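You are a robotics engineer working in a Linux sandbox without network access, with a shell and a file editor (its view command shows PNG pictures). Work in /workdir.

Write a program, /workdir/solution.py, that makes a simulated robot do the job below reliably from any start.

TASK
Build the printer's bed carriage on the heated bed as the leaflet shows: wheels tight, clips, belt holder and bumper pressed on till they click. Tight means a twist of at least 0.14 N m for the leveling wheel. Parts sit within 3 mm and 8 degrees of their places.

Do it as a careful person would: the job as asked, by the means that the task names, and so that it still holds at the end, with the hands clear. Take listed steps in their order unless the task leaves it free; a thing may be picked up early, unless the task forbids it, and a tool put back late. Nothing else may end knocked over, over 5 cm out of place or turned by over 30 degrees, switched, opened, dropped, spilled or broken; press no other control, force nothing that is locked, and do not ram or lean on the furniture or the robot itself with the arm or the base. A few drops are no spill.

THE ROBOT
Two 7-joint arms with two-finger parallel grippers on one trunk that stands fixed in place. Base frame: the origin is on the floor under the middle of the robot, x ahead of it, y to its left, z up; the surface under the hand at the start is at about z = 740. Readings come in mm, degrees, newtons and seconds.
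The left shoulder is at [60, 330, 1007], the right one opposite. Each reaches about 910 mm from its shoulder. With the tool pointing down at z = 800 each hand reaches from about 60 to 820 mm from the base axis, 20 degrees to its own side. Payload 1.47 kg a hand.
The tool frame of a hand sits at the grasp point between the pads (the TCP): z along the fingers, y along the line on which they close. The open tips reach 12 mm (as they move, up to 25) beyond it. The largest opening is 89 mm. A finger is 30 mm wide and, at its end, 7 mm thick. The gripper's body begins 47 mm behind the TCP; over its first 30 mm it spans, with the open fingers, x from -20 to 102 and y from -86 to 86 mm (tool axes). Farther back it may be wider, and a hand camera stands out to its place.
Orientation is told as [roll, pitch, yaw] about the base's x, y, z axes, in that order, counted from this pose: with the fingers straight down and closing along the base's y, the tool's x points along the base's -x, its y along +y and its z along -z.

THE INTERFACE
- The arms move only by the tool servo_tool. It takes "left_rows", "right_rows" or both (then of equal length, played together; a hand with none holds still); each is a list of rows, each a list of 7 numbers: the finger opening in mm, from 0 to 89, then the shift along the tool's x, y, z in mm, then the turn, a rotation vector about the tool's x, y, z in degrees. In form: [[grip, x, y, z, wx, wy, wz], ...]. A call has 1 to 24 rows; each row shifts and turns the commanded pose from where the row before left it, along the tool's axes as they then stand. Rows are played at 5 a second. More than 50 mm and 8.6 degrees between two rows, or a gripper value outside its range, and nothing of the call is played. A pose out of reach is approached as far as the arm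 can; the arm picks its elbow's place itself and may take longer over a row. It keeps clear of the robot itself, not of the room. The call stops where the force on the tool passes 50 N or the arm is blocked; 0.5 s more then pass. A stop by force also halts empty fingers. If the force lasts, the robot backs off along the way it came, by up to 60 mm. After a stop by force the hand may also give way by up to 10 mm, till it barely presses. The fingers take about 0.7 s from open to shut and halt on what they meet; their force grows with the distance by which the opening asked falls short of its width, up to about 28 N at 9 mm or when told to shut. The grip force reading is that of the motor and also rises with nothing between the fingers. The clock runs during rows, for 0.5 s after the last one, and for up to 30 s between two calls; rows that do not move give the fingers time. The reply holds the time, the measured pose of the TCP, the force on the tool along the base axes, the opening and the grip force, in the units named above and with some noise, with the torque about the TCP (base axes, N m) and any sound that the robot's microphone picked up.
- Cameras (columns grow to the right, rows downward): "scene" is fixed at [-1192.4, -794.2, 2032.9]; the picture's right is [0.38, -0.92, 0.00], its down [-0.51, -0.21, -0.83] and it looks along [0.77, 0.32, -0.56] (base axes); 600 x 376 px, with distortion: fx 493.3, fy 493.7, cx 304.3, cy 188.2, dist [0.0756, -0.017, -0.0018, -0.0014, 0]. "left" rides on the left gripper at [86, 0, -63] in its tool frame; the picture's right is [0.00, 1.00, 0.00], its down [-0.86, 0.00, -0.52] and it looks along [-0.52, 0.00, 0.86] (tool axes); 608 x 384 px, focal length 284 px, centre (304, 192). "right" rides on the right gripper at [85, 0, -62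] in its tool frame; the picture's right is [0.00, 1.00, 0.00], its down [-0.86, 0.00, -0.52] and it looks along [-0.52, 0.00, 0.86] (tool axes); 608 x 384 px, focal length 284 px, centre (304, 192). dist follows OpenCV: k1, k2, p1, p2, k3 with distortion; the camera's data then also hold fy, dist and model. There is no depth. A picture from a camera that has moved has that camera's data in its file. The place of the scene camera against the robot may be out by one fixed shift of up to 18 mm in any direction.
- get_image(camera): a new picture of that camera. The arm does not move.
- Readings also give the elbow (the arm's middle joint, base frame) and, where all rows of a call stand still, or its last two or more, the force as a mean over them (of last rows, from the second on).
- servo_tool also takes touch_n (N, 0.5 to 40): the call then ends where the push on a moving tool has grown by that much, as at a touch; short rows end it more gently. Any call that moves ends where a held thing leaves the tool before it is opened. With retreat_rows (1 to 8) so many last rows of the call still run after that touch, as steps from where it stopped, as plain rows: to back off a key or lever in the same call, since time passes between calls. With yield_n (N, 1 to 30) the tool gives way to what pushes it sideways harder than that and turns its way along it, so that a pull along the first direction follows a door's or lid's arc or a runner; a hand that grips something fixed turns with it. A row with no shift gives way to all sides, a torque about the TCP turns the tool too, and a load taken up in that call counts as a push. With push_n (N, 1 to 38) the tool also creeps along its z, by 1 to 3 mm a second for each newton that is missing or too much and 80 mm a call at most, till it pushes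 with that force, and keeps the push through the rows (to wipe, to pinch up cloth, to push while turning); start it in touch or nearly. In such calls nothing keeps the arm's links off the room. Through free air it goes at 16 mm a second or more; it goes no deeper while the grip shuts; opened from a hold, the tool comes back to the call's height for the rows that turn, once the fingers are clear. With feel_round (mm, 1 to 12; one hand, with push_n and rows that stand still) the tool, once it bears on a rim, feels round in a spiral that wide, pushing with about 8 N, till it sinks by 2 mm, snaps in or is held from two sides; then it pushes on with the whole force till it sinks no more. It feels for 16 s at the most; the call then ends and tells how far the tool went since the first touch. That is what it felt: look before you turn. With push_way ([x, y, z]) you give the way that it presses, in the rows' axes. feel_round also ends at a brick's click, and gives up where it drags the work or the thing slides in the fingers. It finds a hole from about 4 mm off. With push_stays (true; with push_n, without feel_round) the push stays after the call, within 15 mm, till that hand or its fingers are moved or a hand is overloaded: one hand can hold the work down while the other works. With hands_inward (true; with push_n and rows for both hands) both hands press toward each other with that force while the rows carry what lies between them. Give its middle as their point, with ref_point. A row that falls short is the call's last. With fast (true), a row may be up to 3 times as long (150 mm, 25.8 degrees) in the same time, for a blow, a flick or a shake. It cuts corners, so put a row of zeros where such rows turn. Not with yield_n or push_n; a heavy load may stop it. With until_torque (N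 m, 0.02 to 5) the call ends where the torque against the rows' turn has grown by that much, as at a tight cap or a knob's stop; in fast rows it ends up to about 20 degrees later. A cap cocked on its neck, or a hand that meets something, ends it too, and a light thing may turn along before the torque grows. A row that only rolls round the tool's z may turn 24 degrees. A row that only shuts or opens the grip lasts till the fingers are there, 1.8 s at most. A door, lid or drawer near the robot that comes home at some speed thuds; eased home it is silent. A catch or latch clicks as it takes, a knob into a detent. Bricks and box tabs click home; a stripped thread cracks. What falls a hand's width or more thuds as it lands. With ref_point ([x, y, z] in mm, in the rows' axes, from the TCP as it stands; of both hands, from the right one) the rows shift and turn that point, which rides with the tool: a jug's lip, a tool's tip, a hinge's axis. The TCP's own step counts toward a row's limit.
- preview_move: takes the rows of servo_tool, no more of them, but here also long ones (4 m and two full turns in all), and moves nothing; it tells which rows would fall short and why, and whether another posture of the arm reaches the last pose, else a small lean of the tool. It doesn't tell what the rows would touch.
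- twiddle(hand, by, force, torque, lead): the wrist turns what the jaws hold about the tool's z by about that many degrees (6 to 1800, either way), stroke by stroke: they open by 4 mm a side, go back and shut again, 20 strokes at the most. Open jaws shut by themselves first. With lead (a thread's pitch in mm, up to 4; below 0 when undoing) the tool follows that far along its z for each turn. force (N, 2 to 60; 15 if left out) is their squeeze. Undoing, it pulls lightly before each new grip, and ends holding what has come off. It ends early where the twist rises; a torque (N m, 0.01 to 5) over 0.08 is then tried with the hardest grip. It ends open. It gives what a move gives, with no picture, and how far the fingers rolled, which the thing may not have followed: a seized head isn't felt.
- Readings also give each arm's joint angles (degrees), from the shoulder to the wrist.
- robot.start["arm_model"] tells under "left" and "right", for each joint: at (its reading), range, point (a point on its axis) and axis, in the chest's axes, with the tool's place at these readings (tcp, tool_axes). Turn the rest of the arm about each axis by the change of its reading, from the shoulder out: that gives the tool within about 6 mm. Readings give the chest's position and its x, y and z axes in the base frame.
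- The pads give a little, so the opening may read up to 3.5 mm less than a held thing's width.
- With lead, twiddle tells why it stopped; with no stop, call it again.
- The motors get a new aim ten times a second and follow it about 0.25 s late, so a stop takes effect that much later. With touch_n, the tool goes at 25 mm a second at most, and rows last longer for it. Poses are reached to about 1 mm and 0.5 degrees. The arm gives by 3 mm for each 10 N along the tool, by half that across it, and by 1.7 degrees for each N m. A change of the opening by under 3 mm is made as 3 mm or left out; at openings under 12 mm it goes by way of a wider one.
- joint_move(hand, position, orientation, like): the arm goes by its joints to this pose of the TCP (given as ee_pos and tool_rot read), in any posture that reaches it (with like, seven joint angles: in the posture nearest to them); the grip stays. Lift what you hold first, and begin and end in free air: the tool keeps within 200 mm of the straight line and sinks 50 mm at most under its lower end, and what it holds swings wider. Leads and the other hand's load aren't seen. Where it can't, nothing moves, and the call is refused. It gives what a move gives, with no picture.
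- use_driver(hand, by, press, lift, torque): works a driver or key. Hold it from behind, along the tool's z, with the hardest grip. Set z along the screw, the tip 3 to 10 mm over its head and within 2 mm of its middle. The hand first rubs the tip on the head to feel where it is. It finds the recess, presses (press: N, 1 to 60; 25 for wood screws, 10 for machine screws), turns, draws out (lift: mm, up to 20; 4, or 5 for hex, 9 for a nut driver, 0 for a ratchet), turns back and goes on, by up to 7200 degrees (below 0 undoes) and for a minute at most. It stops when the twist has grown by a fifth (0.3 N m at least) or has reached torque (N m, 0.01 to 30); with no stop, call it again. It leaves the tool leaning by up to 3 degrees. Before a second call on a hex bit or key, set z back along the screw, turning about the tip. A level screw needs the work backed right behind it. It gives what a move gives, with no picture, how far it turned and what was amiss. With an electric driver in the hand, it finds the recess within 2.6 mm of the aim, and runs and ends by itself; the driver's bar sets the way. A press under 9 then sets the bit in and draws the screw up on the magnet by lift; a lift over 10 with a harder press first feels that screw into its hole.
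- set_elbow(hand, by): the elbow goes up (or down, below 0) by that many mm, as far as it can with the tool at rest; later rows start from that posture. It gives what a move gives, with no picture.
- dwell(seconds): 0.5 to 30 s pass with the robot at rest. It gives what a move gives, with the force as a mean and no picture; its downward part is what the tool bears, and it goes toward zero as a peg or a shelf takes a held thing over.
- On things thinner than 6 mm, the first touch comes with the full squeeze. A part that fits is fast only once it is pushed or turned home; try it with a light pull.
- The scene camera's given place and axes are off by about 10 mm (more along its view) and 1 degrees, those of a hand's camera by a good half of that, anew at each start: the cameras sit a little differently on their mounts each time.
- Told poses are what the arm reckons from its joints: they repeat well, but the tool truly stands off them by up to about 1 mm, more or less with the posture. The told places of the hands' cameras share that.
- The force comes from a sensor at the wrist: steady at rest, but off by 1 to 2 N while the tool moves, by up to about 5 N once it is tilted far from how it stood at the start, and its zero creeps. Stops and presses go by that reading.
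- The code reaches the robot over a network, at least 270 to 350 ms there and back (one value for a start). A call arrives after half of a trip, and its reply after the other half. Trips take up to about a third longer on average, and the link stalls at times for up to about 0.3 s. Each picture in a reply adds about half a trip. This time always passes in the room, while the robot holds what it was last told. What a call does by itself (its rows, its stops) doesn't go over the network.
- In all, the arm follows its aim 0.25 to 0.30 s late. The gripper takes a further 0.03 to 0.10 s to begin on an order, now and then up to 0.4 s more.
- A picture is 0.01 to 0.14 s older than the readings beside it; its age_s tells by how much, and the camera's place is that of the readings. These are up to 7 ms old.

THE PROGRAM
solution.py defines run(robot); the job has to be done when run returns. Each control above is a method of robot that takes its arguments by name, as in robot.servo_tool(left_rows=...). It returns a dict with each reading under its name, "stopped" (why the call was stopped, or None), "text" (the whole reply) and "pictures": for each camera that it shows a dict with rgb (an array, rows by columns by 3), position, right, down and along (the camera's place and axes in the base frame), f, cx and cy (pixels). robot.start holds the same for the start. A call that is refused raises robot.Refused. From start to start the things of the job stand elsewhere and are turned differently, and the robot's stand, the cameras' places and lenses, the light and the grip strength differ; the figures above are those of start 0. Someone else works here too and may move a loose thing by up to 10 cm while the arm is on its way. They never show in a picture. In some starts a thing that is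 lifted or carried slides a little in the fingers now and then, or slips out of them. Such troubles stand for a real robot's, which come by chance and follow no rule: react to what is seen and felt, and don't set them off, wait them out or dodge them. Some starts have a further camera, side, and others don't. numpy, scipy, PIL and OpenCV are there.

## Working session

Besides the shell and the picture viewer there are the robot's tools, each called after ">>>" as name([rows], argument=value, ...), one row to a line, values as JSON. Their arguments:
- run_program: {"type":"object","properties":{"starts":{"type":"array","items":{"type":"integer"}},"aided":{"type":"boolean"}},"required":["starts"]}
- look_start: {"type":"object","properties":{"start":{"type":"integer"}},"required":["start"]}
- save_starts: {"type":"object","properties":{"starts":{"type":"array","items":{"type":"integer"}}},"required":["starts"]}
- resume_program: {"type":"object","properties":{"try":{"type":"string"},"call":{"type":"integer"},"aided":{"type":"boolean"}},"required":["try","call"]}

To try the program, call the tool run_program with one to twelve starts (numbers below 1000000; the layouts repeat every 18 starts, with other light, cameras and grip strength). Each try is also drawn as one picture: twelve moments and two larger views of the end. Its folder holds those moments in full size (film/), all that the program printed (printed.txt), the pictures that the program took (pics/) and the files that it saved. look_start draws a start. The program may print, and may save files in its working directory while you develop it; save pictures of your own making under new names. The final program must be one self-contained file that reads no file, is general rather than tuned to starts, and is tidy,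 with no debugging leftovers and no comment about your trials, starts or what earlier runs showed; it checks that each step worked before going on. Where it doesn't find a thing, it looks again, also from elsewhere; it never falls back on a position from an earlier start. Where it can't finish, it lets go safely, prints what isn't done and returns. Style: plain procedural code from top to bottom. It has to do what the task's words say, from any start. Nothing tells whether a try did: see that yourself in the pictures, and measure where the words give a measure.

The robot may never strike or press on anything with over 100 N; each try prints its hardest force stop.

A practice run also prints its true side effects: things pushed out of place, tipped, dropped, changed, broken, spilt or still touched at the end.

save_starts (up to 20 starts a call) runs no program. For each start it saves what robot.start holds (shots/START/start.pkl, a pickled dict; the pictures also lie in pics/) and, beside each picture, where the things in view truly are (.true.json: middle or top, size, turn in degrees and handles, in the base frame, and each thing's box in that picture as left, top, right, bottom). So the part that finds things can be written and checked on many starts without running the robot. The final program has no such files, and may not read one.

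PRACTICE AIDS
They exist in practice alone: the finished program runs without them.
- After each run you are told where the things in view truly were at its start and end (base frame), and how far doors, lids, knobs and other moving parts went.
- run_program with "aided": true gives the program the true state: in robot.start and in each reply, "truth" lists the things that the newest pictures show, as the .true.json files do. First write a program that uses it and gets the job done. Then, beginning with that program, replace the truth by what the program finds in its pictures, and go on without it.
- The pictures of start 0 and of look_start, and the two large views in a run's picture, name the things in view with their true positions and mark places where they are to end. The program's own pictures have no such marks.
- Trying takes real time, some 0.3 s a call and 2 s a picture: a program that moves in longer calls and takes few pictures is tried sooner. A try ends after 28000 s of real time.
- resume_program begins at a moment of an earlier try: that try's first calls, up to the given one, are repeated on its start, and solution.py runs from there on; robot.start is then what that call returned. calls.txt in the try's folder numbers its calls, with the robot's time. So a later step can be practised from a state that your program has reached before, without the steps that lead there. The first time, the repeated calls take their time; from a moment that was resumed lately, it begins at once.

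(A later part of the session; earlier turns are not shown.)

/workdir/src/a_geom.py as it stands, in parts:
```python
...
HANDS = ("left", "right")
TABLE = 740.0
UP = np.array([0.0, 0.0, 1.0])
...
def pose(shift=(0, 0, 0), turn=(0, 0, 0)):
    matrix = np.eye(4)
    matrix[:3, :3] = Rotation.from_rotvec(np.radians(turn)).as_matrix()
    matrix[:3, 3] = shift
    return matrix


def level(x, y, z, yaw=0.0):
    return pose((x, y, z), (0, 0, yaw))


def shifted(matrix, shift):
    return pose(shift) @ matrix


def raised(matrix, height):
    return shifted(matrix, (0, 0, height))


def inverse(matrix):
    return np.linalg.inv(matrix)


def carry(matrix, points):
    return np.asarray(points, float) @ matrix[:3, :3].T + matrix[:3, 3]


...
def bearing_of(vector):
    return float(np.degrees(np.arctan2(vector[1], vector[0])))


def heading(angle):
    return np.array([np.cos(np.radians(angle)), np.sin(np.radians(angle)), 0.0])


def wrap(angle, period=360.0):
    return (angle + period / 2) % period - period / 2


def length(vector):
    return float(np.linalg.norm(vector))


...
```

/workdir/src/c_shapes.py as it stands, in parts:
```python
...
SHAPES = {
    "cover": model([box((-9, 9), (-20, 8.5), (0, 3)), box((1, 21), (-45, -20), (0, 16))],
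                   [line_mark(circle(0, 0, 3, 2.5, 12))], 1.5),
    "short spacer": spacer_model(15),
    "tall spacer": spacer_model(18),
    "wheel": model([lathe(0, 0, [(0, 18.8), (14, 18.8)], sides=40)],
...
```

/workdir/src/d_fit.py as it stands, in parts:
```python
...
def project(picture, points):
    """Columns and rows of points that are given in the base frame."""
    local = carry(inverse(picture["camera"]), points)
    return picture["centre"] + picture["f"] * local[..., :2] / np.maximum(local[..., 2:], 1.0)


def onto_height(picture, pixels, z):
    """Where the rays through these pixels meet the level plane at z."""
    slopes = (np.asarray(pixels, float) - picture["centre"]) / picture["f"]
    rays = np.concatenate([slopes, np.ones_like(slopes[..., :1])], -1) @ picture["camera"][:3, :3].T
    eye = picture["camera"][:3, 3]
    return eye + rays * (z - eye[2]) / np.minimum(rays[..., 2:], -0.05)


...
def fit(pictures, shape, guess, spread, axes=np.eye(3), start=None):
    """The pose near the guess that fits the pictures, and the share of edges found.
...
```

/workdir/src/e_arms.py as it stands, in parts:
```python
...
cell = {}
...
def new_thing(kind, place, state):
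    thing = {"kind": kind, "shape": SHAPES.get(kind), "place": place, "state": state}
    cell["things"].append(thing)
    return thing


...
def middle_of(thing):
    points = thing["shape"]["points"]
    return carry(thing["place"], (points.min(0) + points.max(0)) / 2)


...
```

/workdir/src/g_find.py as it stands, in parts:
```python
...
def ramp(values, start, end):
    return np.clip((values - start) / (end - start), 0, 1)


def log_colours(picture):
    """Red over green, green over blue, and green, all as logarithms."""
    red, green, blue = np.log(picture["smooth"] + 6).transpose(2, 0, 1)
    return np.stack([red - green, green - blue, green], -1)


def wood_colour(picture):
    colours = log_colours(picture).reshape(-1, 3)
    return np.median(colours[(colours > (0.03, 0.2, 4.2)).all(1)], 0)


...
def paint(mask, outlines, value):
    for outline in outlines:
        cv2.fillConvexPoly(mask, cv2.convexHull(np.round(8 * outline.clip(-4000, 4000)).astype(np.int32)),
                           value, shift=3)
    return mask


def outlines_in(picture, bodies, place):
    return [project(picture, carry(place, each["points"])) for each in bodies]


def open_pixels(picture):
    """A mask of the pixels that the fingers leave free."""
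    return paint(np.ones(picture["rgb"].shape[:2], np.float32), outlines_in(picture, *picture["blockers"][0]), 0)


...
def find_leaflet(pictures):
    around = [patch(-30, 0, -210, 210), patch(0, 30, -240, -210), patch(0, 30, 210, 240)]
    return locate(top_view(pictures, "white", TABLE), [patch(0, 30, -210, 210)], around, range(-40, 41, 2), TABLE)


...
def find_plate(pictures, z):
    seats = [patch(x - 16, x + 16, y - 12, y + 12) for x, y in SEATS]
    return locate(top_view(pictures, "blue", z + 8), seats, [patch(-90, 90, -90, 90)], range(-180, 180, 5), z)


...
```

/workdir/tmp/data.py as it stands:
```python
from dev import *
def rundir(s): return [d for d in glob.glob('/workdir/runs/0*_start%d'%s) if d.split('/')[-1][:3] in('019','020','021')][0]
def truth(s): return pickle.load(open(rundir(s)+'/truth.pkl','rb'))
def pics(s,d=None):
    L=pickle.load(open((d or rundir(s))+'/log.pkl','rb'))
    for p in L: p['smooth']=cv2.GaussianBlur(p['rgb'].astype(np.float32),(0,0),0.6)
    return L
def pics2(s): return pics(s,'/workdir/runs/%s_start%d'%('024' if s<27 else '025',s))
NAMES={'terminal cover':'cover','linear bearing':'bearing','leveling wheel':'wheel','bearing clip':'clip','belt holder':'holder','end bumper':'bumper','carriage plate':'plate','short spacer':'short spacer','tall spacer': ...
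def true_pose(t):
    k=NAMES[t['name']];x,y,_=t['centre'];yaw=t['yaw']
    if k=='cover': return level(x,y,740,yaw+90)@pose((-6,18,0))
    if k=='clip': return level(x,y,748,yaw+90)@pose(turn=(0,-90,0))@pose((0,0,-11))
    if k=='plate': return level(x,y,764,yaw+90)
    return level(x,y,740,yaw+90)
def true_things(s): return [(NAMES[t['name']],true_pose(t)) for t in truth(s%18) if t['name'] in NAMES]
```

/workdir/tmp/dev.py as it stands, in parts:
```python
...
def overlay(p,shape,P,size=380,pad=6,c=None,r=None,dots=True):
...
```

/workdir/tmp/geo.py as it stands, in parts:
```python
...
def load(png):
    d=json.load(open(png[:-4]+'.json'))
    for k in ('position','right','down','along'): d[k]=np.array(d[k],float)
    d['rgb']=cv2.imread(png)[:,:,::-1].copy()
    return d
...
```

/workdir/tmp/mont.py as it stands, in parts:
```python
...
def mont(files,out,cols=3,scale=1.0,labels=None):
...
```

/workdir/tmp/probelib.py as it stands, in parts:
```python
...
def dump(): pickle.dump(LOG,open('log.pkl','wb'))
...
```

View /workdir/tmp/a.png

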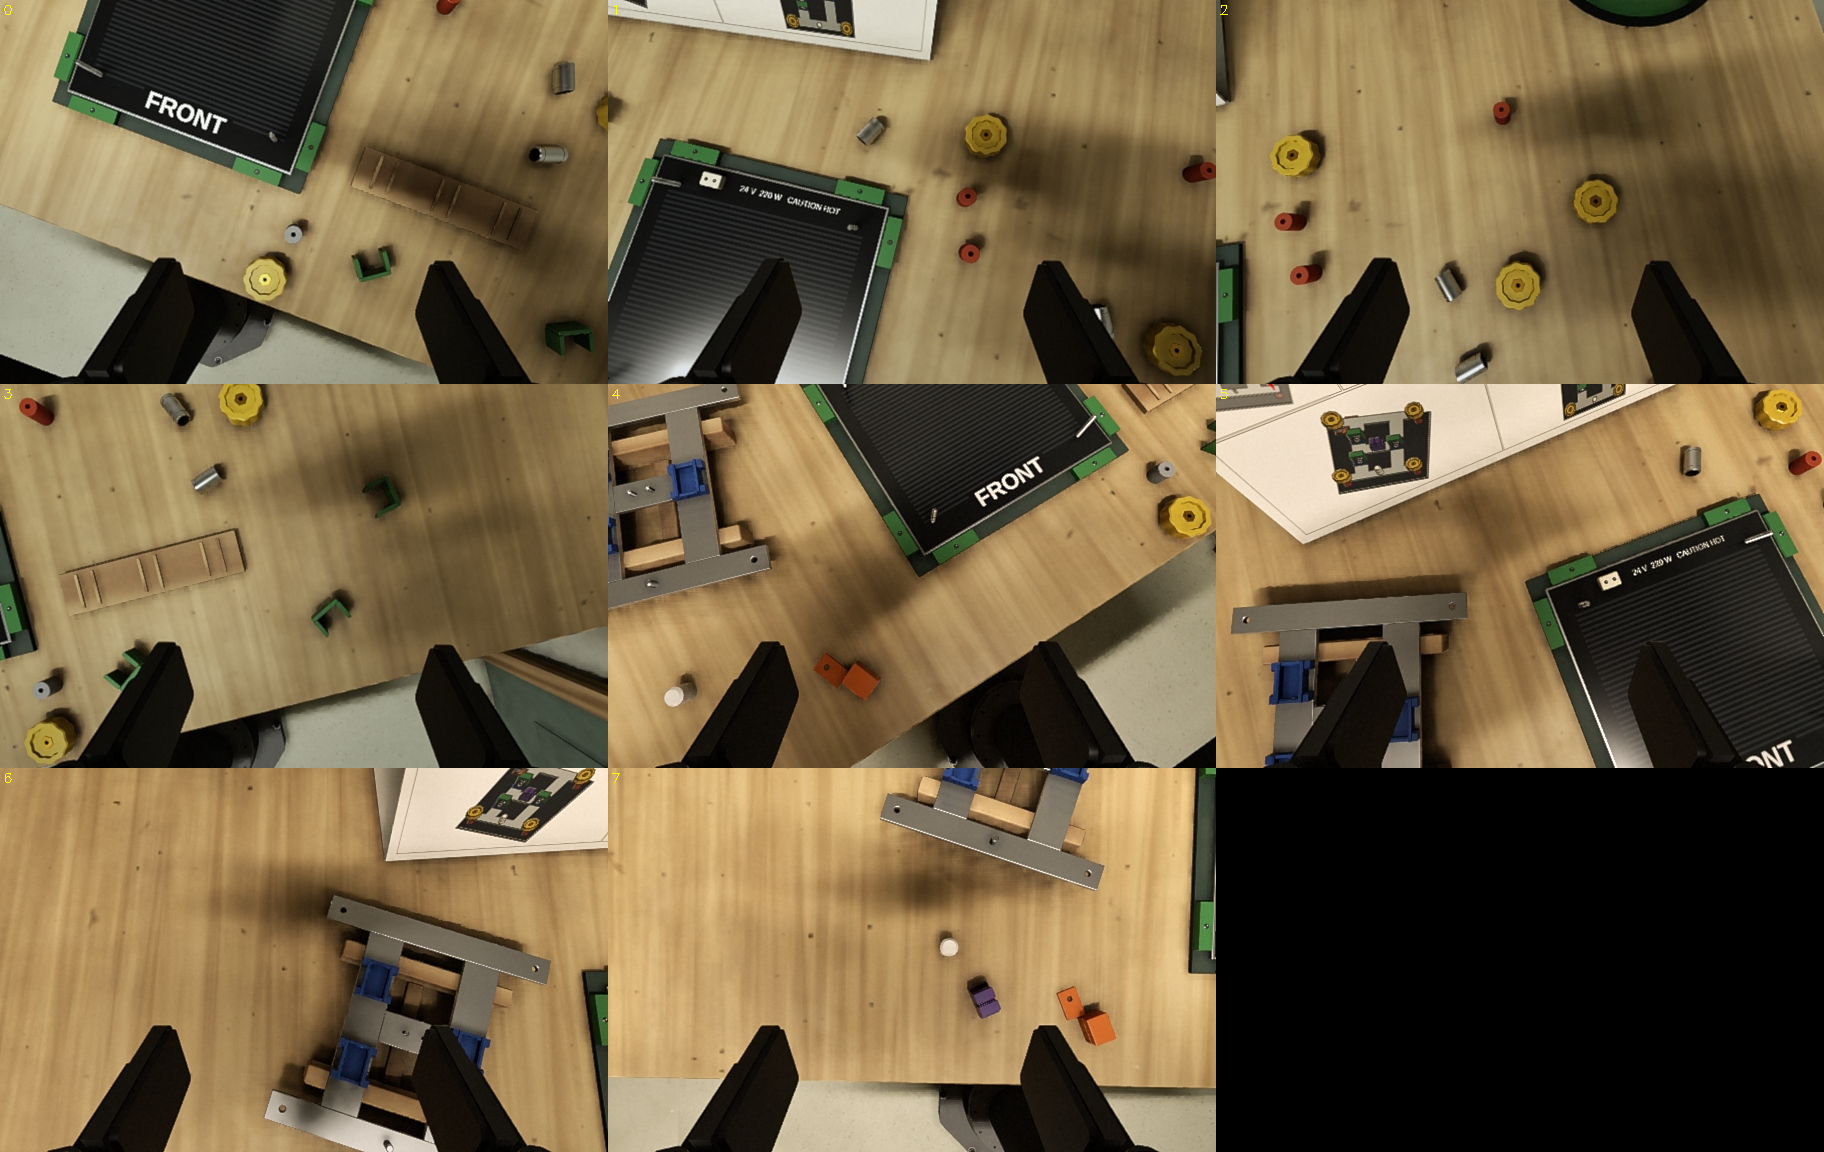

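```bash
cd /workdir/tmp && cat > v10.py <<'E'
from data import *
import collections
S=collections.defaultdict(list)
for s in range(18,36):
    T=true_things(s)
    for p in pics2(s):
        if p.get('tag')!='survey': continue
        c=log_colours(p);w=wood_colour(p);c=c-w+(0.15,0.33,0);free=open_pixels(p)
        for k,P in T:
            if k=='plate': continue
            m=paint(np.zeros((384,608),np.float32),outlines_in(p,SHAPES[k]['bodies'],P),1)
            if m.sum()<100 or (m*(1-free)).sum()>0 or m[0].any() or m[-1].any() or m[:,0].any() or m[:,-1].any(): continue
            inner=cv2.erode(m,np.ones((5,5)))>0
            if inner.sum()<10: inner=cv2.erode(m,np.ones((3,3)))>0
            ring=(cv2.dilate(m,np.ones((31,31)))>0)&~(cv2.dilate(m,np.ones((9,9)))>0)&(free>0)
            x=c[inner];r=np.median(c[ring],0);md=np.median(x,0)
            S[k].append([bearing_of(md),length(md[:2]),md[2],md[2]-r[2],np.percentile(x[:,2],85)-r[2],length(md[:2]-r[:2])])
            S['wood'].append([bearing_of(r),length(r[:2]),r[2],0,0,0])
for k,v in S.items():
    v=np.array(v);print(k,len(v));print(np.percentile(v,[0,3,50,97,100],axis=0).T.round(2).tolist())
E
python3 v10.py
```

```text
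cover 29
[[35.88, 38.72, 48.19, 54.56, 57.73], [0.21, 0.36, 0.8, 1.23, 1.26], [-1.04, -0.96, -0.35, 0.29, 0.33], [-0.62, -0.57, -0.38, 0.01, 0.07], [-0.54, -0.46, -0.28, 0.08, 0.14], [0.13, 0.18, 0.55, 0.8, 0.8]]
wood 491
[[61.21, 62.46, 65.33, 69.3, 74.87], [0.14, 0.23, 0.35, 0.48, 0.54], [-1.02, -0.63, 0.03, 0.28, 0.47], [0.0, 0.0, 0.0, 0.0, 0.0], [0.0, 0.0, 0.0, 0.0, 0.0], [0.0, 0.0, 0.0, 0.0, 0.0]]
short spacer 40
[[-179.37, -173.36, 94.95, 177.1, 179.61], [0.0, 0.01, 0.03, 0.12, 0.15], [-1.28, -1.2, -0.07, 0.19, 0.22], [-0.76, -0.64, -0.06, 0.11, 0.21], [-0.09, -0.08, 0.02, 0.19, 0.24], [0.18, 0.25, 0.33, 0.41, 0.43]]
tall spacer 107
[[15.27, 19.71, 23.56, 27.35, 27.98], [0.72, 0.77, 0.98, 1.11, 1.15], [-2.36, -1.98, -1.05, -0.55, -0.44], [-2.24, -1.91, -1.03, -0.67, -0.64], [-1.13, -1.02, -0.76, -0.6, -0.54], [0.57, 0.6, 0.75, 0.86, 0.96]]
wheel 111
[[77.27, 78.5, 81.07, 82.7, 83.67], [0.44, 0.74, 1.12, 1.2, 1.24], [-0.73, -0.56, 0.08, 0.28, 0.42], [-0.12, -0.07, 0.11, 0.28, 0.31], [0.07, 0.09, 0.18, 0.34, 0.42], [0.19, 0.48, 0.76, 0.83, 0.87]]
clip 87
[[107.74, 109.66, 124.86, 134.0, 134.7], [0.36, 0.45, 0.7, 0.85, 0.89], [-1.8, -1.66, -0.77, -0.12, 0.02], [-1.85, -1.56, -0.79, -0.2, -0.1], [-0.55, -0.5, -0.24, 0.06, 0.08], [0.28, 0.36, 0.6, 0.75, 0.79]]
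bumper 6
[[60.84, 60.99, 63.55, 86.7, 89.19], [0.04, 0.04, 0.07, 0.15, 0.15], [-0.11, -0.06, 0.27, 0.33, 0.33], [-0.29, -0.26, 0.14, 0.38, 0.39], [0.25, 0.25, 0.28, 0.39, 0.4], [0.11, 0.11, 0.22, 0.33, 0.34]]
bearing 103
[[-163.01, 50.96, 75.21, 97.23, 158.91], [0.01, 0.03, 0.09, 0.16, 0.23], [-0.64, -0.55, -0.28, 0.05, 0.26], [-0.62, -0.59, -0.33, 0.25, 0.61], [-0.45, -0.39, 0.11, 0.63, 0.78], [0.07, 0.12, 0.25, 0.35, 0.44]]
holder 8
[[-62.17, -61.7, -57.3, -47.4, -46.53], [0.48, 0.48, 0.67, 0.75, 0.77], [-1.95, -1.89, -1.3, -0.7, -0.61], [-2.05, -2.0, -1.13, -0.65, -0.59], [-1.14, -1.1, -0.83, -0.57, -0.53], [0.66, 0.67, 0.93, 1.04, 1.06]]
```

```bash
cd /workdir
cat > src/h_parts.py <<'E'


# ---------------------------------------------------------------- finding the small parts

COLOURS = {"cover": "orange", "tall spacer": "red", "wheel": "yellow", "clip": "green", "holder": "purple",
           "short spacer": "grey", "bearing": "grey", "bumper": "grey"}
UPRIGHT, TIPPED, ROLLED, OVERTURNED = (pose(turn=turn) for turn in ((0, 0, 0), (0, -90, 0), (90, 0, 0), (180, 0, 0)))
# The ways in which a part can rest, the usual one first, each with the turn after which it looks the same.
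RESTS = {"cover": [(UPRIGHT, 360)],
         "tall spacer": [(UPRIGHT, 1), (TIPPED, 180)],
         "short spacer": [(UPRIGHT, 1), (TIPPED, 180)],
         "wheel": [(UPRIGHT, 1), (TIPPED, 180)],
         "bearing": [(UPRIGHT, 180), (TIPPED, 1)],
         "clip": [(TIPPED, 360), (UPRIGHT, 180), (OVERTURNED, 180), (ROLLED, 360)],
         "bumper": [(UPRIGHT, 1), (TIPPED, 360), (OVERTURNED, 1)],
         "holder": [(UPRIGHT, 180), (TIPPED, 360), (ROLLED, 360), (OVERTURNED, 180)]}


def resting(kind, rest, spot, yaw):
    """The pose of a part that rests with its middle over a spot."""
    points = carry(rest, SHAPES[kind]["points"])
    foot = (points.min(0) + points.max(0)) / 2
    return level(*spot, yaw) @ shifted(rest, (-foot[0], -foot[1], -points[:, 2].min()))


def part_colours(picture):
    """How well each pixel has each of the parts' colours."""
    colours = log_colours(picture) - cell["wood"][picture["hand"]] + (0.15, 0.33, 0)
    warm, red = colours[..., :2] @ heading(65)[:2], colours[..., :2] @ heading(-25)[:2]
    hue = np.degrees(np.arctan2(-red, warm))
    lit = ramp(picture["smooth"].max(2), 14, 24)
    wooden = ((np.abs(red) < 0.07) & (warm > 0.12) & (warm < 0.7)) * lit
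    around = (cv2.blur(warm * wooden, (81, 81)) + 0.003) / (cv2.blur(wooden, (81, 81)) + 0.01)
    return {"red": lit * ramp(red, 0.15, 0.35) * ramp(hue, -29, -35) * ramp(hue, -80, -65),
            "orange": lit * ramp(red, 0.03, 0.12) * ramp(hue, -38, -32) * ramp(hue, -4, -9),
            "yellow": lit * ramp(red, -0.08, -0.18) * ramp(hue, 32, 24) * ramp(warm, 0.35, 0.55),
            "green": lit * ramp(red, -0.1, -0.28) * ramp(hue, 27, 36) * ramp(hue, 100, 85),
            "purple": lit * ramp(red, 0.12, 0.3) * ramp(hue, -85, -100) * ramp(hue, -160, -145),
            "grey": lit * ramp(warm / around, 0.8, 0.45) * ramp(np.abs(red), 0.2, 0.12),
            "wood": wooden * ramp(warm / around, 0.5, 0.7)}


def silhouette(picture, shape, place):
    return paint(np.zeros(picture["rgb"].shape[:2], np.float32), outlines_in(picture, shape["bodies"], place), 1)


def grown(mask, by):
    return cv2.dilate(mask, np.ones((2 * by + 1, 2 * by + 1)))


def best_overlay(picture, mask, kind, rest, yaws, spot):
    """The pose near a spot in which the part's outline covers the mask best, and how well."""
    best = (-1.0, None)
    centre = project(picture, spot + 8 * UP)
    half = int(30 * picture["f"] / max(carry(inverse(picture["camera"]), spot)[2], 60)) + 6
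    window = cv2.getRectSubPix(mask, (3 * half, 3 * half), tuple(centre))
    for yaw in yaws:
        outlines = outlines_in(picture, SHAPES[kind]["bodies"], resting(kind, rest, spot, yaw))
        drawn = paint(np.zeros((2 * half, 2 * half), np.float32), [each - centre + half - 0.5 for each in outlines], 1)
        covered, near = (cv2.matchTemplate(window, each, cv2.TM_CCORR) for each in (drawn, grown(drawn, half // 5)))
        scores = covered / np.sqrt(drawn.sum() * (near + 1))
        if scores.max() > best[0]:
            shift = np.array(np.unravel_index(scores.argmax(), scores.shape))[::-1] - half / 2
            found = onto_height(picture, centre + shift, spot[2] + 8) - 8 * UP
            best = (float(scores.max()), resting(kind, rest, found, yaw))
    return best


def identify(picture, mask, colour, spot):
    """The kind and pose of the part that a patch of colour shows, and how well they fit."""
    guesses = []
    for kind in (kind for kind in COLOURS if COLOURS[kind] == colour):
        for k, (rest, period) in enumerate(RESTS[kind]):
            cover, place = best_overlay(picture, mask, kind, rest, range(0, period, 15), spot)
            if cover > 0.55:
                place, share = fit([picture], SHAPES[kind], place, (1.5, 1.5, 0.1, 0, 0, 5 * (period > 1)))
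                guesses.append((cover + 0.5 * share - 0.08 * (k > 0), kind, place, cover, share, k))
    return max(guesses, key=lambda guess: guess[0], default=None)


def sight_parts(picture):
    """The loose parts that a picture shows in full."""
    colours = part_colours(picture)
    free = open_pixels(picture)
    free[[0, -1]] = free[:, [0, -1]] = 0
    for thing in cell["things"]:
        if thing["state"] != "loose" or thing["kind"] not in COLOURS:
            if thing["kind"] not in ("rack",):
                free *= 1 - grown(silhouette(picture, thing["shape"], thing["place"]), 2)
    sightings = []
    for colour in set(COLOURS.values()):
        mask = colours[colour].astype(np.float32) * free
        solid = cv2.morphologyEx((mask > 0.5).astype(np.uint8), cv2.MORPH_OPEN, np.ones((3, 3)))
        _, _, sizes, centres = cv2.connectedComponentsWithStats(cv2.morphologyEx(solid, cv2.MORPH_CLOSE, np.ones((5, 5))))
        for size, centre in zip(sizes[1:, 4], centres[1:]):
            spot = onto_height(picture, centre, TABLE + 8) - 8 * UP
            sight = spot - picture["camera"][:3, 3]
            area = size * (carry(inverse(picture["camera"]), spot)[2] / picture["f"]) ** 2
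            if 70 < area < 4000 and -sight[2] > 0.5 * length(sight):
                guess = identify(picture, mask, colour, spot)
                if guess:
                    drawn = silhouette(picture, SHAPES[guess[1]], guess[2])
                    ring = grown(drawn, 9) - grown(drawn, 3)
                    sightings.append((*guess, (drawn * free).sum() / drawn.sum(), (ring * colours["wood"]).sum() / ring.sum(), length(sight), (grown(drawn,2)*(1-free)).sum()))
    return sightings
E
cd tmp && cat > v11.py <<'E'
from data import *
import time
def setup(s):
    L=pics2(s);cell.update(things=[],held=None)
    cell['wood']={h:np.median([wood_colour(p) for p in L if p['hand']==h and p.get('tag')=='survey'],0) for h in HANDS}
    new_thing('bed',L[0]['bed'],'fixed');new_thing('leaflet',find_leaflet(L[:2])[1],'fixed');P=find_plate(L,764)[1];new_thing('plate',P,'loose');new_thing('rest',raised(P,-24),'fixed')
    return L
if __name__=='__main__':
  out=[]
  for s in map(int,sys.argv[1:]):
    L=setup(s);T=true_things(s);t=time.time()
    for i,p in enumerate(L):
        if p.get('tag')!='survey': continue
        for g in sight_parts(p):
            c=middle_of(dict(shape=SHAPES[g[1]],place=g[2]))
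            d=[length((middle_of(dict(shape=SHAPES[k],place=P))-c)[:2]) for k,P in T];j=np.argmin(d)
            out.append((s,i,g,T[j][0] if d[j]<15 else None,d[j],wrap(bearing_of(g[2][:3,1])-bearing_of(T[j][1][:3,1]),RESTS[g[1]][0][1])))
    print(s,'%.1f s'%(time.time()-t),end=' ')
  pickle.dump(out,open('det.pkl','wb'))
E
python3 v11.py $(seq 18 35)
cat > v12.py <<'E'
from data import *
out=pickle.load(open('det.pkl','rb'))
import collections
G=collections.defaultdict(list)
for s,i,g,k,d,dy in out:
    G[(str(k),g[1],g[5],g[9]>3)].append([g[0],g[3],g[4],g[7],d,abs(dy)])
for k in sorted(G):
    v=np.array(G[k]);print(k,len(v),np.percentile(v,[0,50,100],axis=0).T.round(2).tolist())
E
python3 v12.py
```

```text
18 6.2 s 19 5.4 s 20 5.2 s 21 5.9 s 22 5.6 s 23 5.6 s 24 5.8 s 25 5.5 s 26 6.2 s 27 7.3 s 28 5.4 s 29 4.6 s 30 6.5 s 31 6.7 s 32 6.5 s 33 6.7 s 34 5.4 s 35 5.9 s ('None', 'bearing', 0, np.False_) 22 [[0.63, 0.8, 0.99], [0.57, 0.68, 0.75], [0.08, 0.22, 0.61], [0.0, 0.4, 0.76], [15.32, 79.39, 257.72], [9.26, 57.52, 89.99]]
('None', 'bearing', 0, np.True_) 75 [[0.57, 0.86, 1.24], [0.56, 0.75, 0.86], [0.0, 0.22, 1.0], [0.0, 0.38, 0.98], [32.41, 166.88, 506.95], [0.86, 44.23, 89.37]]
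('None', 'bumper', 0, np.False_) 16 [[1.13, 1.25, 1.36], [0.73, 0.85, 0.94], [0.67, 0.83, 0.9], [0.98, 1.0, 1.0], [81.17, 140.4, 176.82], [0.0, 0.0, 0.0]]
('None', 'bumper', 0, np.True_) 12 [[0.72, 1.0, 1.33], [0.68, 0.76, 0.91], [0.08, 0.41, 0.89], [0.0, 0.69, 1.0], [72.97, 151.13, 345.91], [0.0, 0.0, 0.0]]
('None', 'bumper', 1, np.True_) 3 [[0.53, 0.82, 0.9], [0.56, 0.7, 0.7], [0.11, 0.39, 0.56], [0.27, 0.3, 0.42], [72.1, 88.19, 250.3], [0.11, 0.42, 0.45]]
('None', 'clip', 0, np.True_) 10 [[0.66, 0.76, 0.85], [0.6, 0.7, 0.76], [0.02, 0.15, 0.29], [0.07, 0.26, 0.43], [159.9, 220.46, 260.29], [0.13, 78.3, 179.0]]
('None', 'clip', 1, np.True_) 1 [[0.81, 0.81, 0.81], [0.57, 0.57, 0.57], [0.63, 0.63, 0.63], [0.52, 0.52, 0.52], [205.06, 205.06, 205.06], [70.37, 70.37, 70.37]]
('None', 'clip', 3, np.True_) 2 [[0.75, 0.8, 0.85], [0.56, 0.58, 0.6], [0.55, 0.61, 0.67], [0.41, 0.46, 0.52], [241.39, 298.42, 355.45], [124.55, 128.52, 132.5]]
('None', 'cover', 0, np.False_) 16 [[0.64, 0.69, 0.78], [0.55, 0.57, 0.65], [0.14, 0.25, 0.32], [0.5, 0.84, 0.93], [42.03, 67.74, 99.29], [5.23, 127.34, 176.91]]
('None', 'cover', 0, np.True_) 16 [[0.63, 0.7, 0.79], [0.56, 0.57, 0.66], [0.13, 0.25, 0.34], [0.03, 0.64, 0.98], [22.25, 54.13, 466.48], [21.87, 56.06, 167.81]]
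('None', 'holder', 0, np.False_) 17 [[1.02, 1.22, 1.34], [0.62, 0.87, 0.92], [0.61, 0.72, 0.86], [0.99, 1.0, 1.0], [58.52, 147.65, 264.61], [2.41, 36.04, 64.85]]
('None', 'holder', 0, np.True_) 5 [[0.96, 1.02, 1.31], [0.7, 0.77, 0.88], [0.39, 0.64, 0.86], [0.95, 1.0, 1.0], [149.77, 214.81, 245.77], [11.54, 19.9, 78.76]]
('None', 'holder', 3, np.True_) 1 [[0.78, 0.78, 0.78], [0.61, 0.61, 0.61], [0.5, 0.5, 0.5], [0.82, 0.82, 0.82], [122.56, 122.56, 122.56], [66.9, 66.9, 66.9]]
('None', 'short spacer', 0, np.False_) 7 [[1.19, 1.27, 1.35], [0.81, 0.92, 0.94], [0.68, 0.77, 0.85], [1.0, 1.0, 1.0], [61.22, 102.14, 257.97], [0.0, 0.0, 0.0]]
('None', 'short spacer', 0, np.True_) 9 [[0.68, 0.89, 1.02], [0.58, 0.73, 0.82], [0.17, 0.32, 0.49], [0.17, 0.4, 0.87], [47.29, 169.93, 289.62], [0.0, 0.0, 0.0]]
('None', 'short spacer', 1, np.True_) 5 [[0.48, 0.93, 1.18], [0.56, 0.64, 0.83], [0.0, 0.76, 0.86], [0.06, 0.43, 0.73], [84.36, 142.99, 263.38], [0.1, 0.18, 0.43]]
('None', 'wheel', 1, np.True_) 5 [[0.57, 0.63, 0.68], [0.56, 0.59, 0.63], [0.17, 0.19, 0.31], [0.86, 0.96, 1.0], [17.72, 23.25, 29.66], [0.17, 0.32, 0.5]]
('bearing', 'bearing', 0, np.False_) 80 [[0.94, 1.15, 1.32], [0.68, 0.79, 0.88], [0.34, 0.74, 0.98], [0.79, 1.0, 1.0], [0.06, 0.84, 4.68], [0.02, 1.63, 27.45]]
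('bearing', 'bearing', 0, np.True_) 9 [[1.04, 1.06, 1.24], [0.62, 0.77, 0.84], [0.55, 0.68, 0.84], [0.8, 1.0, 1.0], [0.5, 1.41, 5.44], [0.02, 2.15, 15.21]]
('bearing', 'bumper', 0, np.False_) 5 [[0.98, 1.03, 1.17], [0.75, 0.78, 0.85], [0.42, 0.46, 0.63], [0.97, 0.98, 1.0], [0.44, 3.39, 4.82], [0.0, 0.0, 0.0]]
('bearing', 'bumper', 0, np.True_) 1 [[0.8, 0.8, 0.8], [0.57, 0.57, 0.57], [0.45, 0.45, 0.45], [1.0, 1.0, 1.0], [4.46, 4.46, 4.46], [0.0, 0.0, 0.0]]
('bearing', 'bumper', 1, np.False_) 5 [[0.95, 1.04, 1.11], [0.76, 0.79, 0.83], [0.55, 0.66, 0.71], [0.98, 1.0, 1.0], [2.47, 2.98, 4.59], [0.23, 0.47, 0.49]]
('bearing', 'bumper', 1, np.True_) 4 [[0.95, 1.05, 1.06], [0.73, 0.76, 0.79], [0.52, 0.72, 0.81], [0.93, 0.97, 0.99], [2.34, 3.02, 4.7], [0.05, 0.23, 0.45]]
('bearing', 'short spacer', 0, np.False_) 4 [[1.04, 1.07, 1.1], [0.77, 0.79, 0.85], [0.48, 0.51, 0.62], [0.97, 0.99, 1.0], [1.9, 3.67, 4.47], [0.0, 0.0, 0.0]]
('bearing', 'short spacer', 0, np.True_) 4 [[0.77, 0.86, 0.99], [0.6, 0.63, 0.79], [0.35, 0.4, 0.52], [0.84, 0.95, 1.0], [3.94, 6.07, 8.32], [0.0, 0.0, 0.0]]
('bearing', 'short spacer', 1, np.False_) 4 [[1.01, 1.03, 1.05], [0.77, 0.83, 0.84], [0.52, 0.58, 0.65], [0.94, 0.96, 1.0], [3.16, 4.65, 6.12], [0.04, 0.29, 0.32]]
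('bearing', 'short spacer', 1, np.True_) 4 [[0.69, 0.95, 1.02], [0.57, 0.68, 0.74], [0.41, 0.64, 0.83], [0.82, 0.86, 0.98], [3.5, 4.84, 10.0], [0.0, 0.26, 0.41]]
('bumper', 'bumper', 0, np.False_) 5 [[1.09, 1.27, 1.35], [0.71, 0.83, 0.93], [0.73, 0.83, 0.88], [1.0, 1.0, 1.0], [0.26, 1.01, 1.58], [0.0, 0.0, 0.0]]
('bumper', 'bumper', 0, np.True_) 1 [[1.23, 1.23, 1.23], [0.77, 0.77, 0.77], [0.92, 0.92, 0.92], [1.0, 1.0, 1.0], [1.11, 1.11, 1.11], [0.0, 0.0, 0.0]]
('bumper', 'short spacer', 1, np.False_) 1 [[0.98, 0.98, 0.98], [0.85, 0.85, 0.85], [0.43, 0.43, 0.43], [1.0, 1.0, 1.0], [4.58, 4.58, 4.58], [0.42, 0.42, 0.42]]
('clip', 'clip', 0, np.False_) 84 [[0.85, 1.16, 1.31], [0.64, 0.84, 0.91], [0.43, 0.66, 0.83], [0.92, 1.0, 1.0], [0.06, 0.84, 2.48], [0.04, 0.75, 11.9]]
('clip', 'clip', 0, np.True_) 24 [[0.79, 1.09, 1.24], [0.63, 0.73, 0.88], [0.33, 0.68, 0.9], [0.85, 0.99, 1.0], [0.06, 1.41, 5.67], [0.05, 0.83, 118.14]]
('cover', 'cover', 0, np.False_) 29 [[1.05, 1.35, 1.39], [0.79, 0.92, 0.96], [0.52, 0.87, 0.93], [0.91, 1.0, 1.0], [0.18, 0.75, 1.86], [0.02, 0.5, 1.5]]
('cover', 'cover', 0, np.True_) 8 [[0.86, 1.17, 1.37], [0.65, 0.84, 0.94], [0.32, 0.71, 0.92], [0.79, 0.92, 1.0], [0.21, 3.72, 14.69], [0.12, 3.49, 73.72]]
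('holder', 'bumper', 0, np.True_) 1 [[0.81, 0.81, 0.81], [0.55, 0.55, 0.55], [0.52, 0.52, 0.52], [0.53, 0.53, 0.53], [5.25, 5.25, 5.25], [0.0, 0.0, 0.0]]
('holder', 'holder', 0, np.False_) 8 [[1.23, 1.26, 1.34], [0.84, 0.89, 0.92], [0.68, 0.77, 0.89], [0.91, 1.0, 1.0], [0.13, 0.58, 1.5], [0.02, 0.27, 2.24]]
('holder', 'holder', 0, np.True_) 3 [[0.83, 0.95, 0.97], [0.56, 0.69, 0.69], [0.27, 0.52, 0.82], [0.76, 0.93, 1.0], [2.12, 3.19, 12.44], [1.96, 14.96, 43.5]]
('short spacer', 'short spacer', 0, np.False_) 39 [[1.17, 1.32, 1.42], [0.71, 0.89, 0.95], [0.6, 0.9, 0.98], [0.82, 1.0, 1.0], [0.15, 0.76, 1.66], [0.0, 0.0, 0.0]]
('short spacer', 'short spacer', 0, np.True_) 3 [[0.95, 1.17, 1.25], [0.6, 0.77, 0.79], [0.71, 0.8, 0.93], [0.89, 1.0, 1.0], [0.94, 1.07, 1.11], [0.0, 0.0, 0.0]]
('tall spacer', 'tall spacer', 0, np.False_) 106 [[1.15, 1.32, 1.4], [0.77, 0.84, 0.91], [0.72, 0.96, 1.0], [0.95, 1.0, 1.0], [0.03, 0.64, 2.45], [0.0, 0.0, 0.0]]
('tall spacer', 'tall spacer', 0, np.True_) 18 [[1.12, 1.24, 1.33], [0.66, 0.79, 0.85], [0.77, 0.92, 1.0], [0.67, 1.0, 1.0], [0.29, 1.1, 3.17], [0.0, 0.0, 0.0]]
('tall spacer', 'tall spacer', 1, np.True_) 2 [[0.63, 0.7, 0.77], [0.57, 0.58, 0.59], [0.25, 0.41, 0.56], [1.0, 1.0, 1.0], [2.08, 6.17, 10.25], [0.08, 0.23, 0.38]]
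('wheel', 'wheel', 0, np.False_) 110 [[1.05, 1.28, 1.41], [0.65, 0.95, 0.97], [0.46, 0.67, 0.9], [0.85, 1.0, 1.0], [0.06, 0.81, 3.04], [0.0, 0.0, 0.0]]
('wheel', 'wheel', 0, np.True_) 33 [[0.77, 1.13, 1.3], [0.56, 0.79, 0.95], [0.28, 0.6, 0.76], [0.68, 1.0, 1.0], [0.08, 1.07, 9.31], [0.0, 0.0, 0.0]]
('wheel', 'wheel', 1, np.True_) 1 [[0.76, 0.76, 0.76], [0.65, 0.65, 0.65], [0.38, 0.38, 0.38], [0.71, 0.71, 0.71], [8.2, 8.2, 8.2], [0.48, 0.48, 0.48]]
```

```bash
cd /workdir/tmp && cat > v13.py <<'E'
from v11 import *
out=pickle.load(open('det.pkl','rb'))
ims=[];lab=[];cur=None
for s,i,g,k,d,dy in out:
    if g[9]>3: continue
    if (k and k!=g[1]) or (k is None and g[1] in('short spacer',)) or (k=='bearing' and abs(dy)>12):
        if s!=cur: L=setup(s);cur=s
        ims.append(overlay(L[i],SHAPES[g[1]],g[2],150,8));lab.append('%d %s>%s%d'%(s,str(k)[:3],g[1][:3],g[5]))
mont(ims,'a.png',9,1.0,lab)
E
python3 v13.py
```

```text
(no output)
```

View /workdir/tmp/a.png

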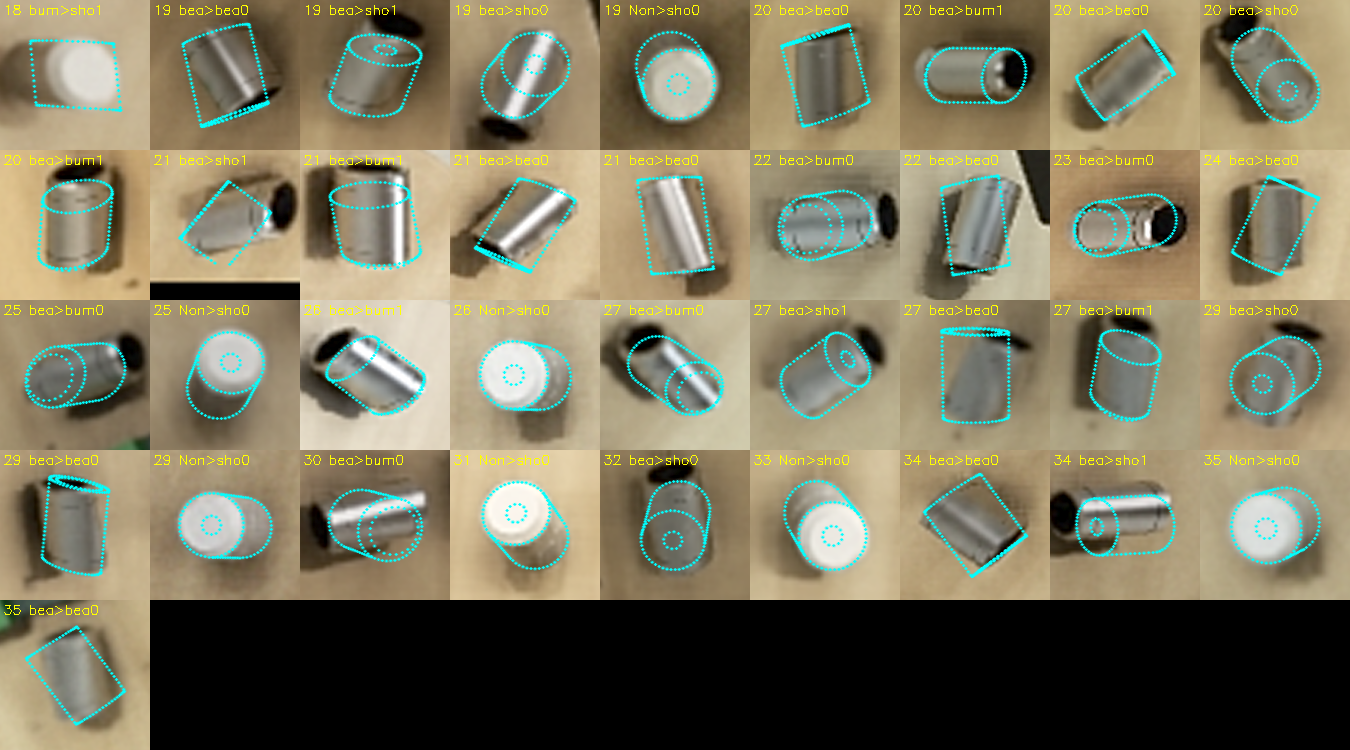

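```bash
cd /workdir && python3 - <<'E'
s=open('src/h_parts.py').read()
s=s.replace('''    return {"red": lit''','''    light = colours[..., 2] - cv2.blur(colours[..., 2] * wooden, (41, 41)) / (cv2.blur(wooden, (41, 41)) + 0.01)
    grey = lit * ramp(warm / around, 0.85, 0.5) * ramp(np.abs(red), 0.2, 0.12)
    return {"red": lit''')
s=s.replace('''            "grey": lit * ramp(warm / around, 0.8, 0.45) * ramp(np.abs(red), 0.2, 0.12),
''','''            "grey": np.maximum(grey, ramp(light, -0.9, -1.3) * grown(cv2.erode(grey, np.ones((4, 4))), 9)),
''')
s=s.replace('''def identify(''','''def hole_contrast(picture, kind, place):
    """Above 0 if the part's holes that face the camera look dark, below 0 if they do not."""
    eye = carry(inverse(place), picture["camera"][:3, 3])
    light = log_colours(picture)[..., 2]
    for centre, normal in HOLES.get(kind, []):
        facing = np.dot(eye - centre, normal) / length(eye - centre)
        if facing > 0.3:
            hole = cv2.getRectSubPix(light, (3, 3), tuple(project(picture, carry(place, centre)))).min()
            face = np.percentile(light[silhouette(picture, SHAPES[kind], place) > 0], 70)
            return 2 * ramp(face - hole, 0.2, 0.7) - 1
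    return 0.0


def identify(''')
s=s.replace('''cover + 0.5 * share - 0.08 * (k > 0)''','''cover + 0.5 * share + 0.1 * hole_contrast(picture, kind, place) - 0.12 * (k > 0)''')
s=s.replace('''

def resting(''','''HOLES = {"short spacer": [(15 * UP, UP), (0 * UP, -UP)], "bumper": [(0 * UP, -UP)],
         "bearing": [(7.5 * UP + 12 * heading(end), heading(end)) for end in (0, 180)]}


def resting(''')
s=s.replace("if cover > 0.55:","if cover > 0.6:")
open('src/h_parts.py','w').write(s)
E
cd tmp; python3 v11.py $(seq 18 35) >/dev/null; python3 v12.py | grep -v True_ | grep -E "bear|bump|short" | cut -c1-200; python3 v13.py
```

```text
('None', 'bearing', 0, np.False_) 12 [[0.69, 0.92, 1.04], [0.63, 0.72, 0.78], [0.19, 0.28, 0.39], [0.35, 0.39, 0.78], [21.12, 67.02, 255.24], [5.69, 70.2, 87.86]]
('None', 'bumper', 0, np.False_) 25 [[0.76, 1.26, 1.37], [0.7, 0.86, 0.95], [0.11, 0.81, 0.9], [0.03, 1.0, 1.0], [61.61, 142.67, 257.86], [0.0, 0.0, 0.0]]
('None', 'short spacer', 0, np.False_) 1 [[0.84, 0.84, 0.84], [0.65, 0.65, 0.65], [0.17, 0.17, 0.17], [0.17, 0.17, 0.17], [98.01, 98.01, 98.01], [0.0, 0.0, 0.0]]
('bearing', 'bearing', 0, np.False_) 96 [[1.0, 1.23, 1.35], [0.69, 0.82, 0.91], [0.41, 0.7, 0.98], [0.9, 1.0, 1.0], [0.07, 1.05, 4.67], [0.02, 1.26, 28.68]]
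('bumper', 'bumper', 0, np.False_) 6 [[0.98, 1.21, 1.35], [0.73, 0.81, 0.93], [0.41, 0.81, 0.87], [1.0, 1.0, 1.0], [0.26, 1.02, 4.43], [0.0, 0.0, 0.0]]
('clip', 'bearing', 0, np.False_) 1 [[0.94, 0.94, 0.94], [0.67, 0.67, 0.67], [0.35, 0.35, 0.35], [0.89, 0.89, 0.89], [10.68, 10.68, 10.68], [1.97, 1.97, 1.97]]
('clip', 'short spacer', 0, np.False_) 2 [[0.92, 0.96, 0.99], [0.62, 0.65, 0.67], [0.4, 0.42, 0.44], [0.78, 0.79, 0.8], [7.37, 9.06, 10.75], [0.0, 0.0, 0.0]]
('clip', 'short spacer', 1, np.False_) 2 [[0.74, 0.78, 0.82], [0.61, 0.62, 0.63], [0.41, 0.45, 0.5], [0.83, 0.84, 0.85], [10.95, 11.64, 12.34], [0.12, 0.29, 0.47]]
('short spacer', 'short spacer', 0, np.False_) 39 [[1.26, 1.46, 1.53], [0.81, 0.91, 0.95], [0.5, 0.9, 0.97], [0.82, 1.0, 1.0], [0.15, 0.76, 1.68], [0.0, 0.0, 0.0]]
```

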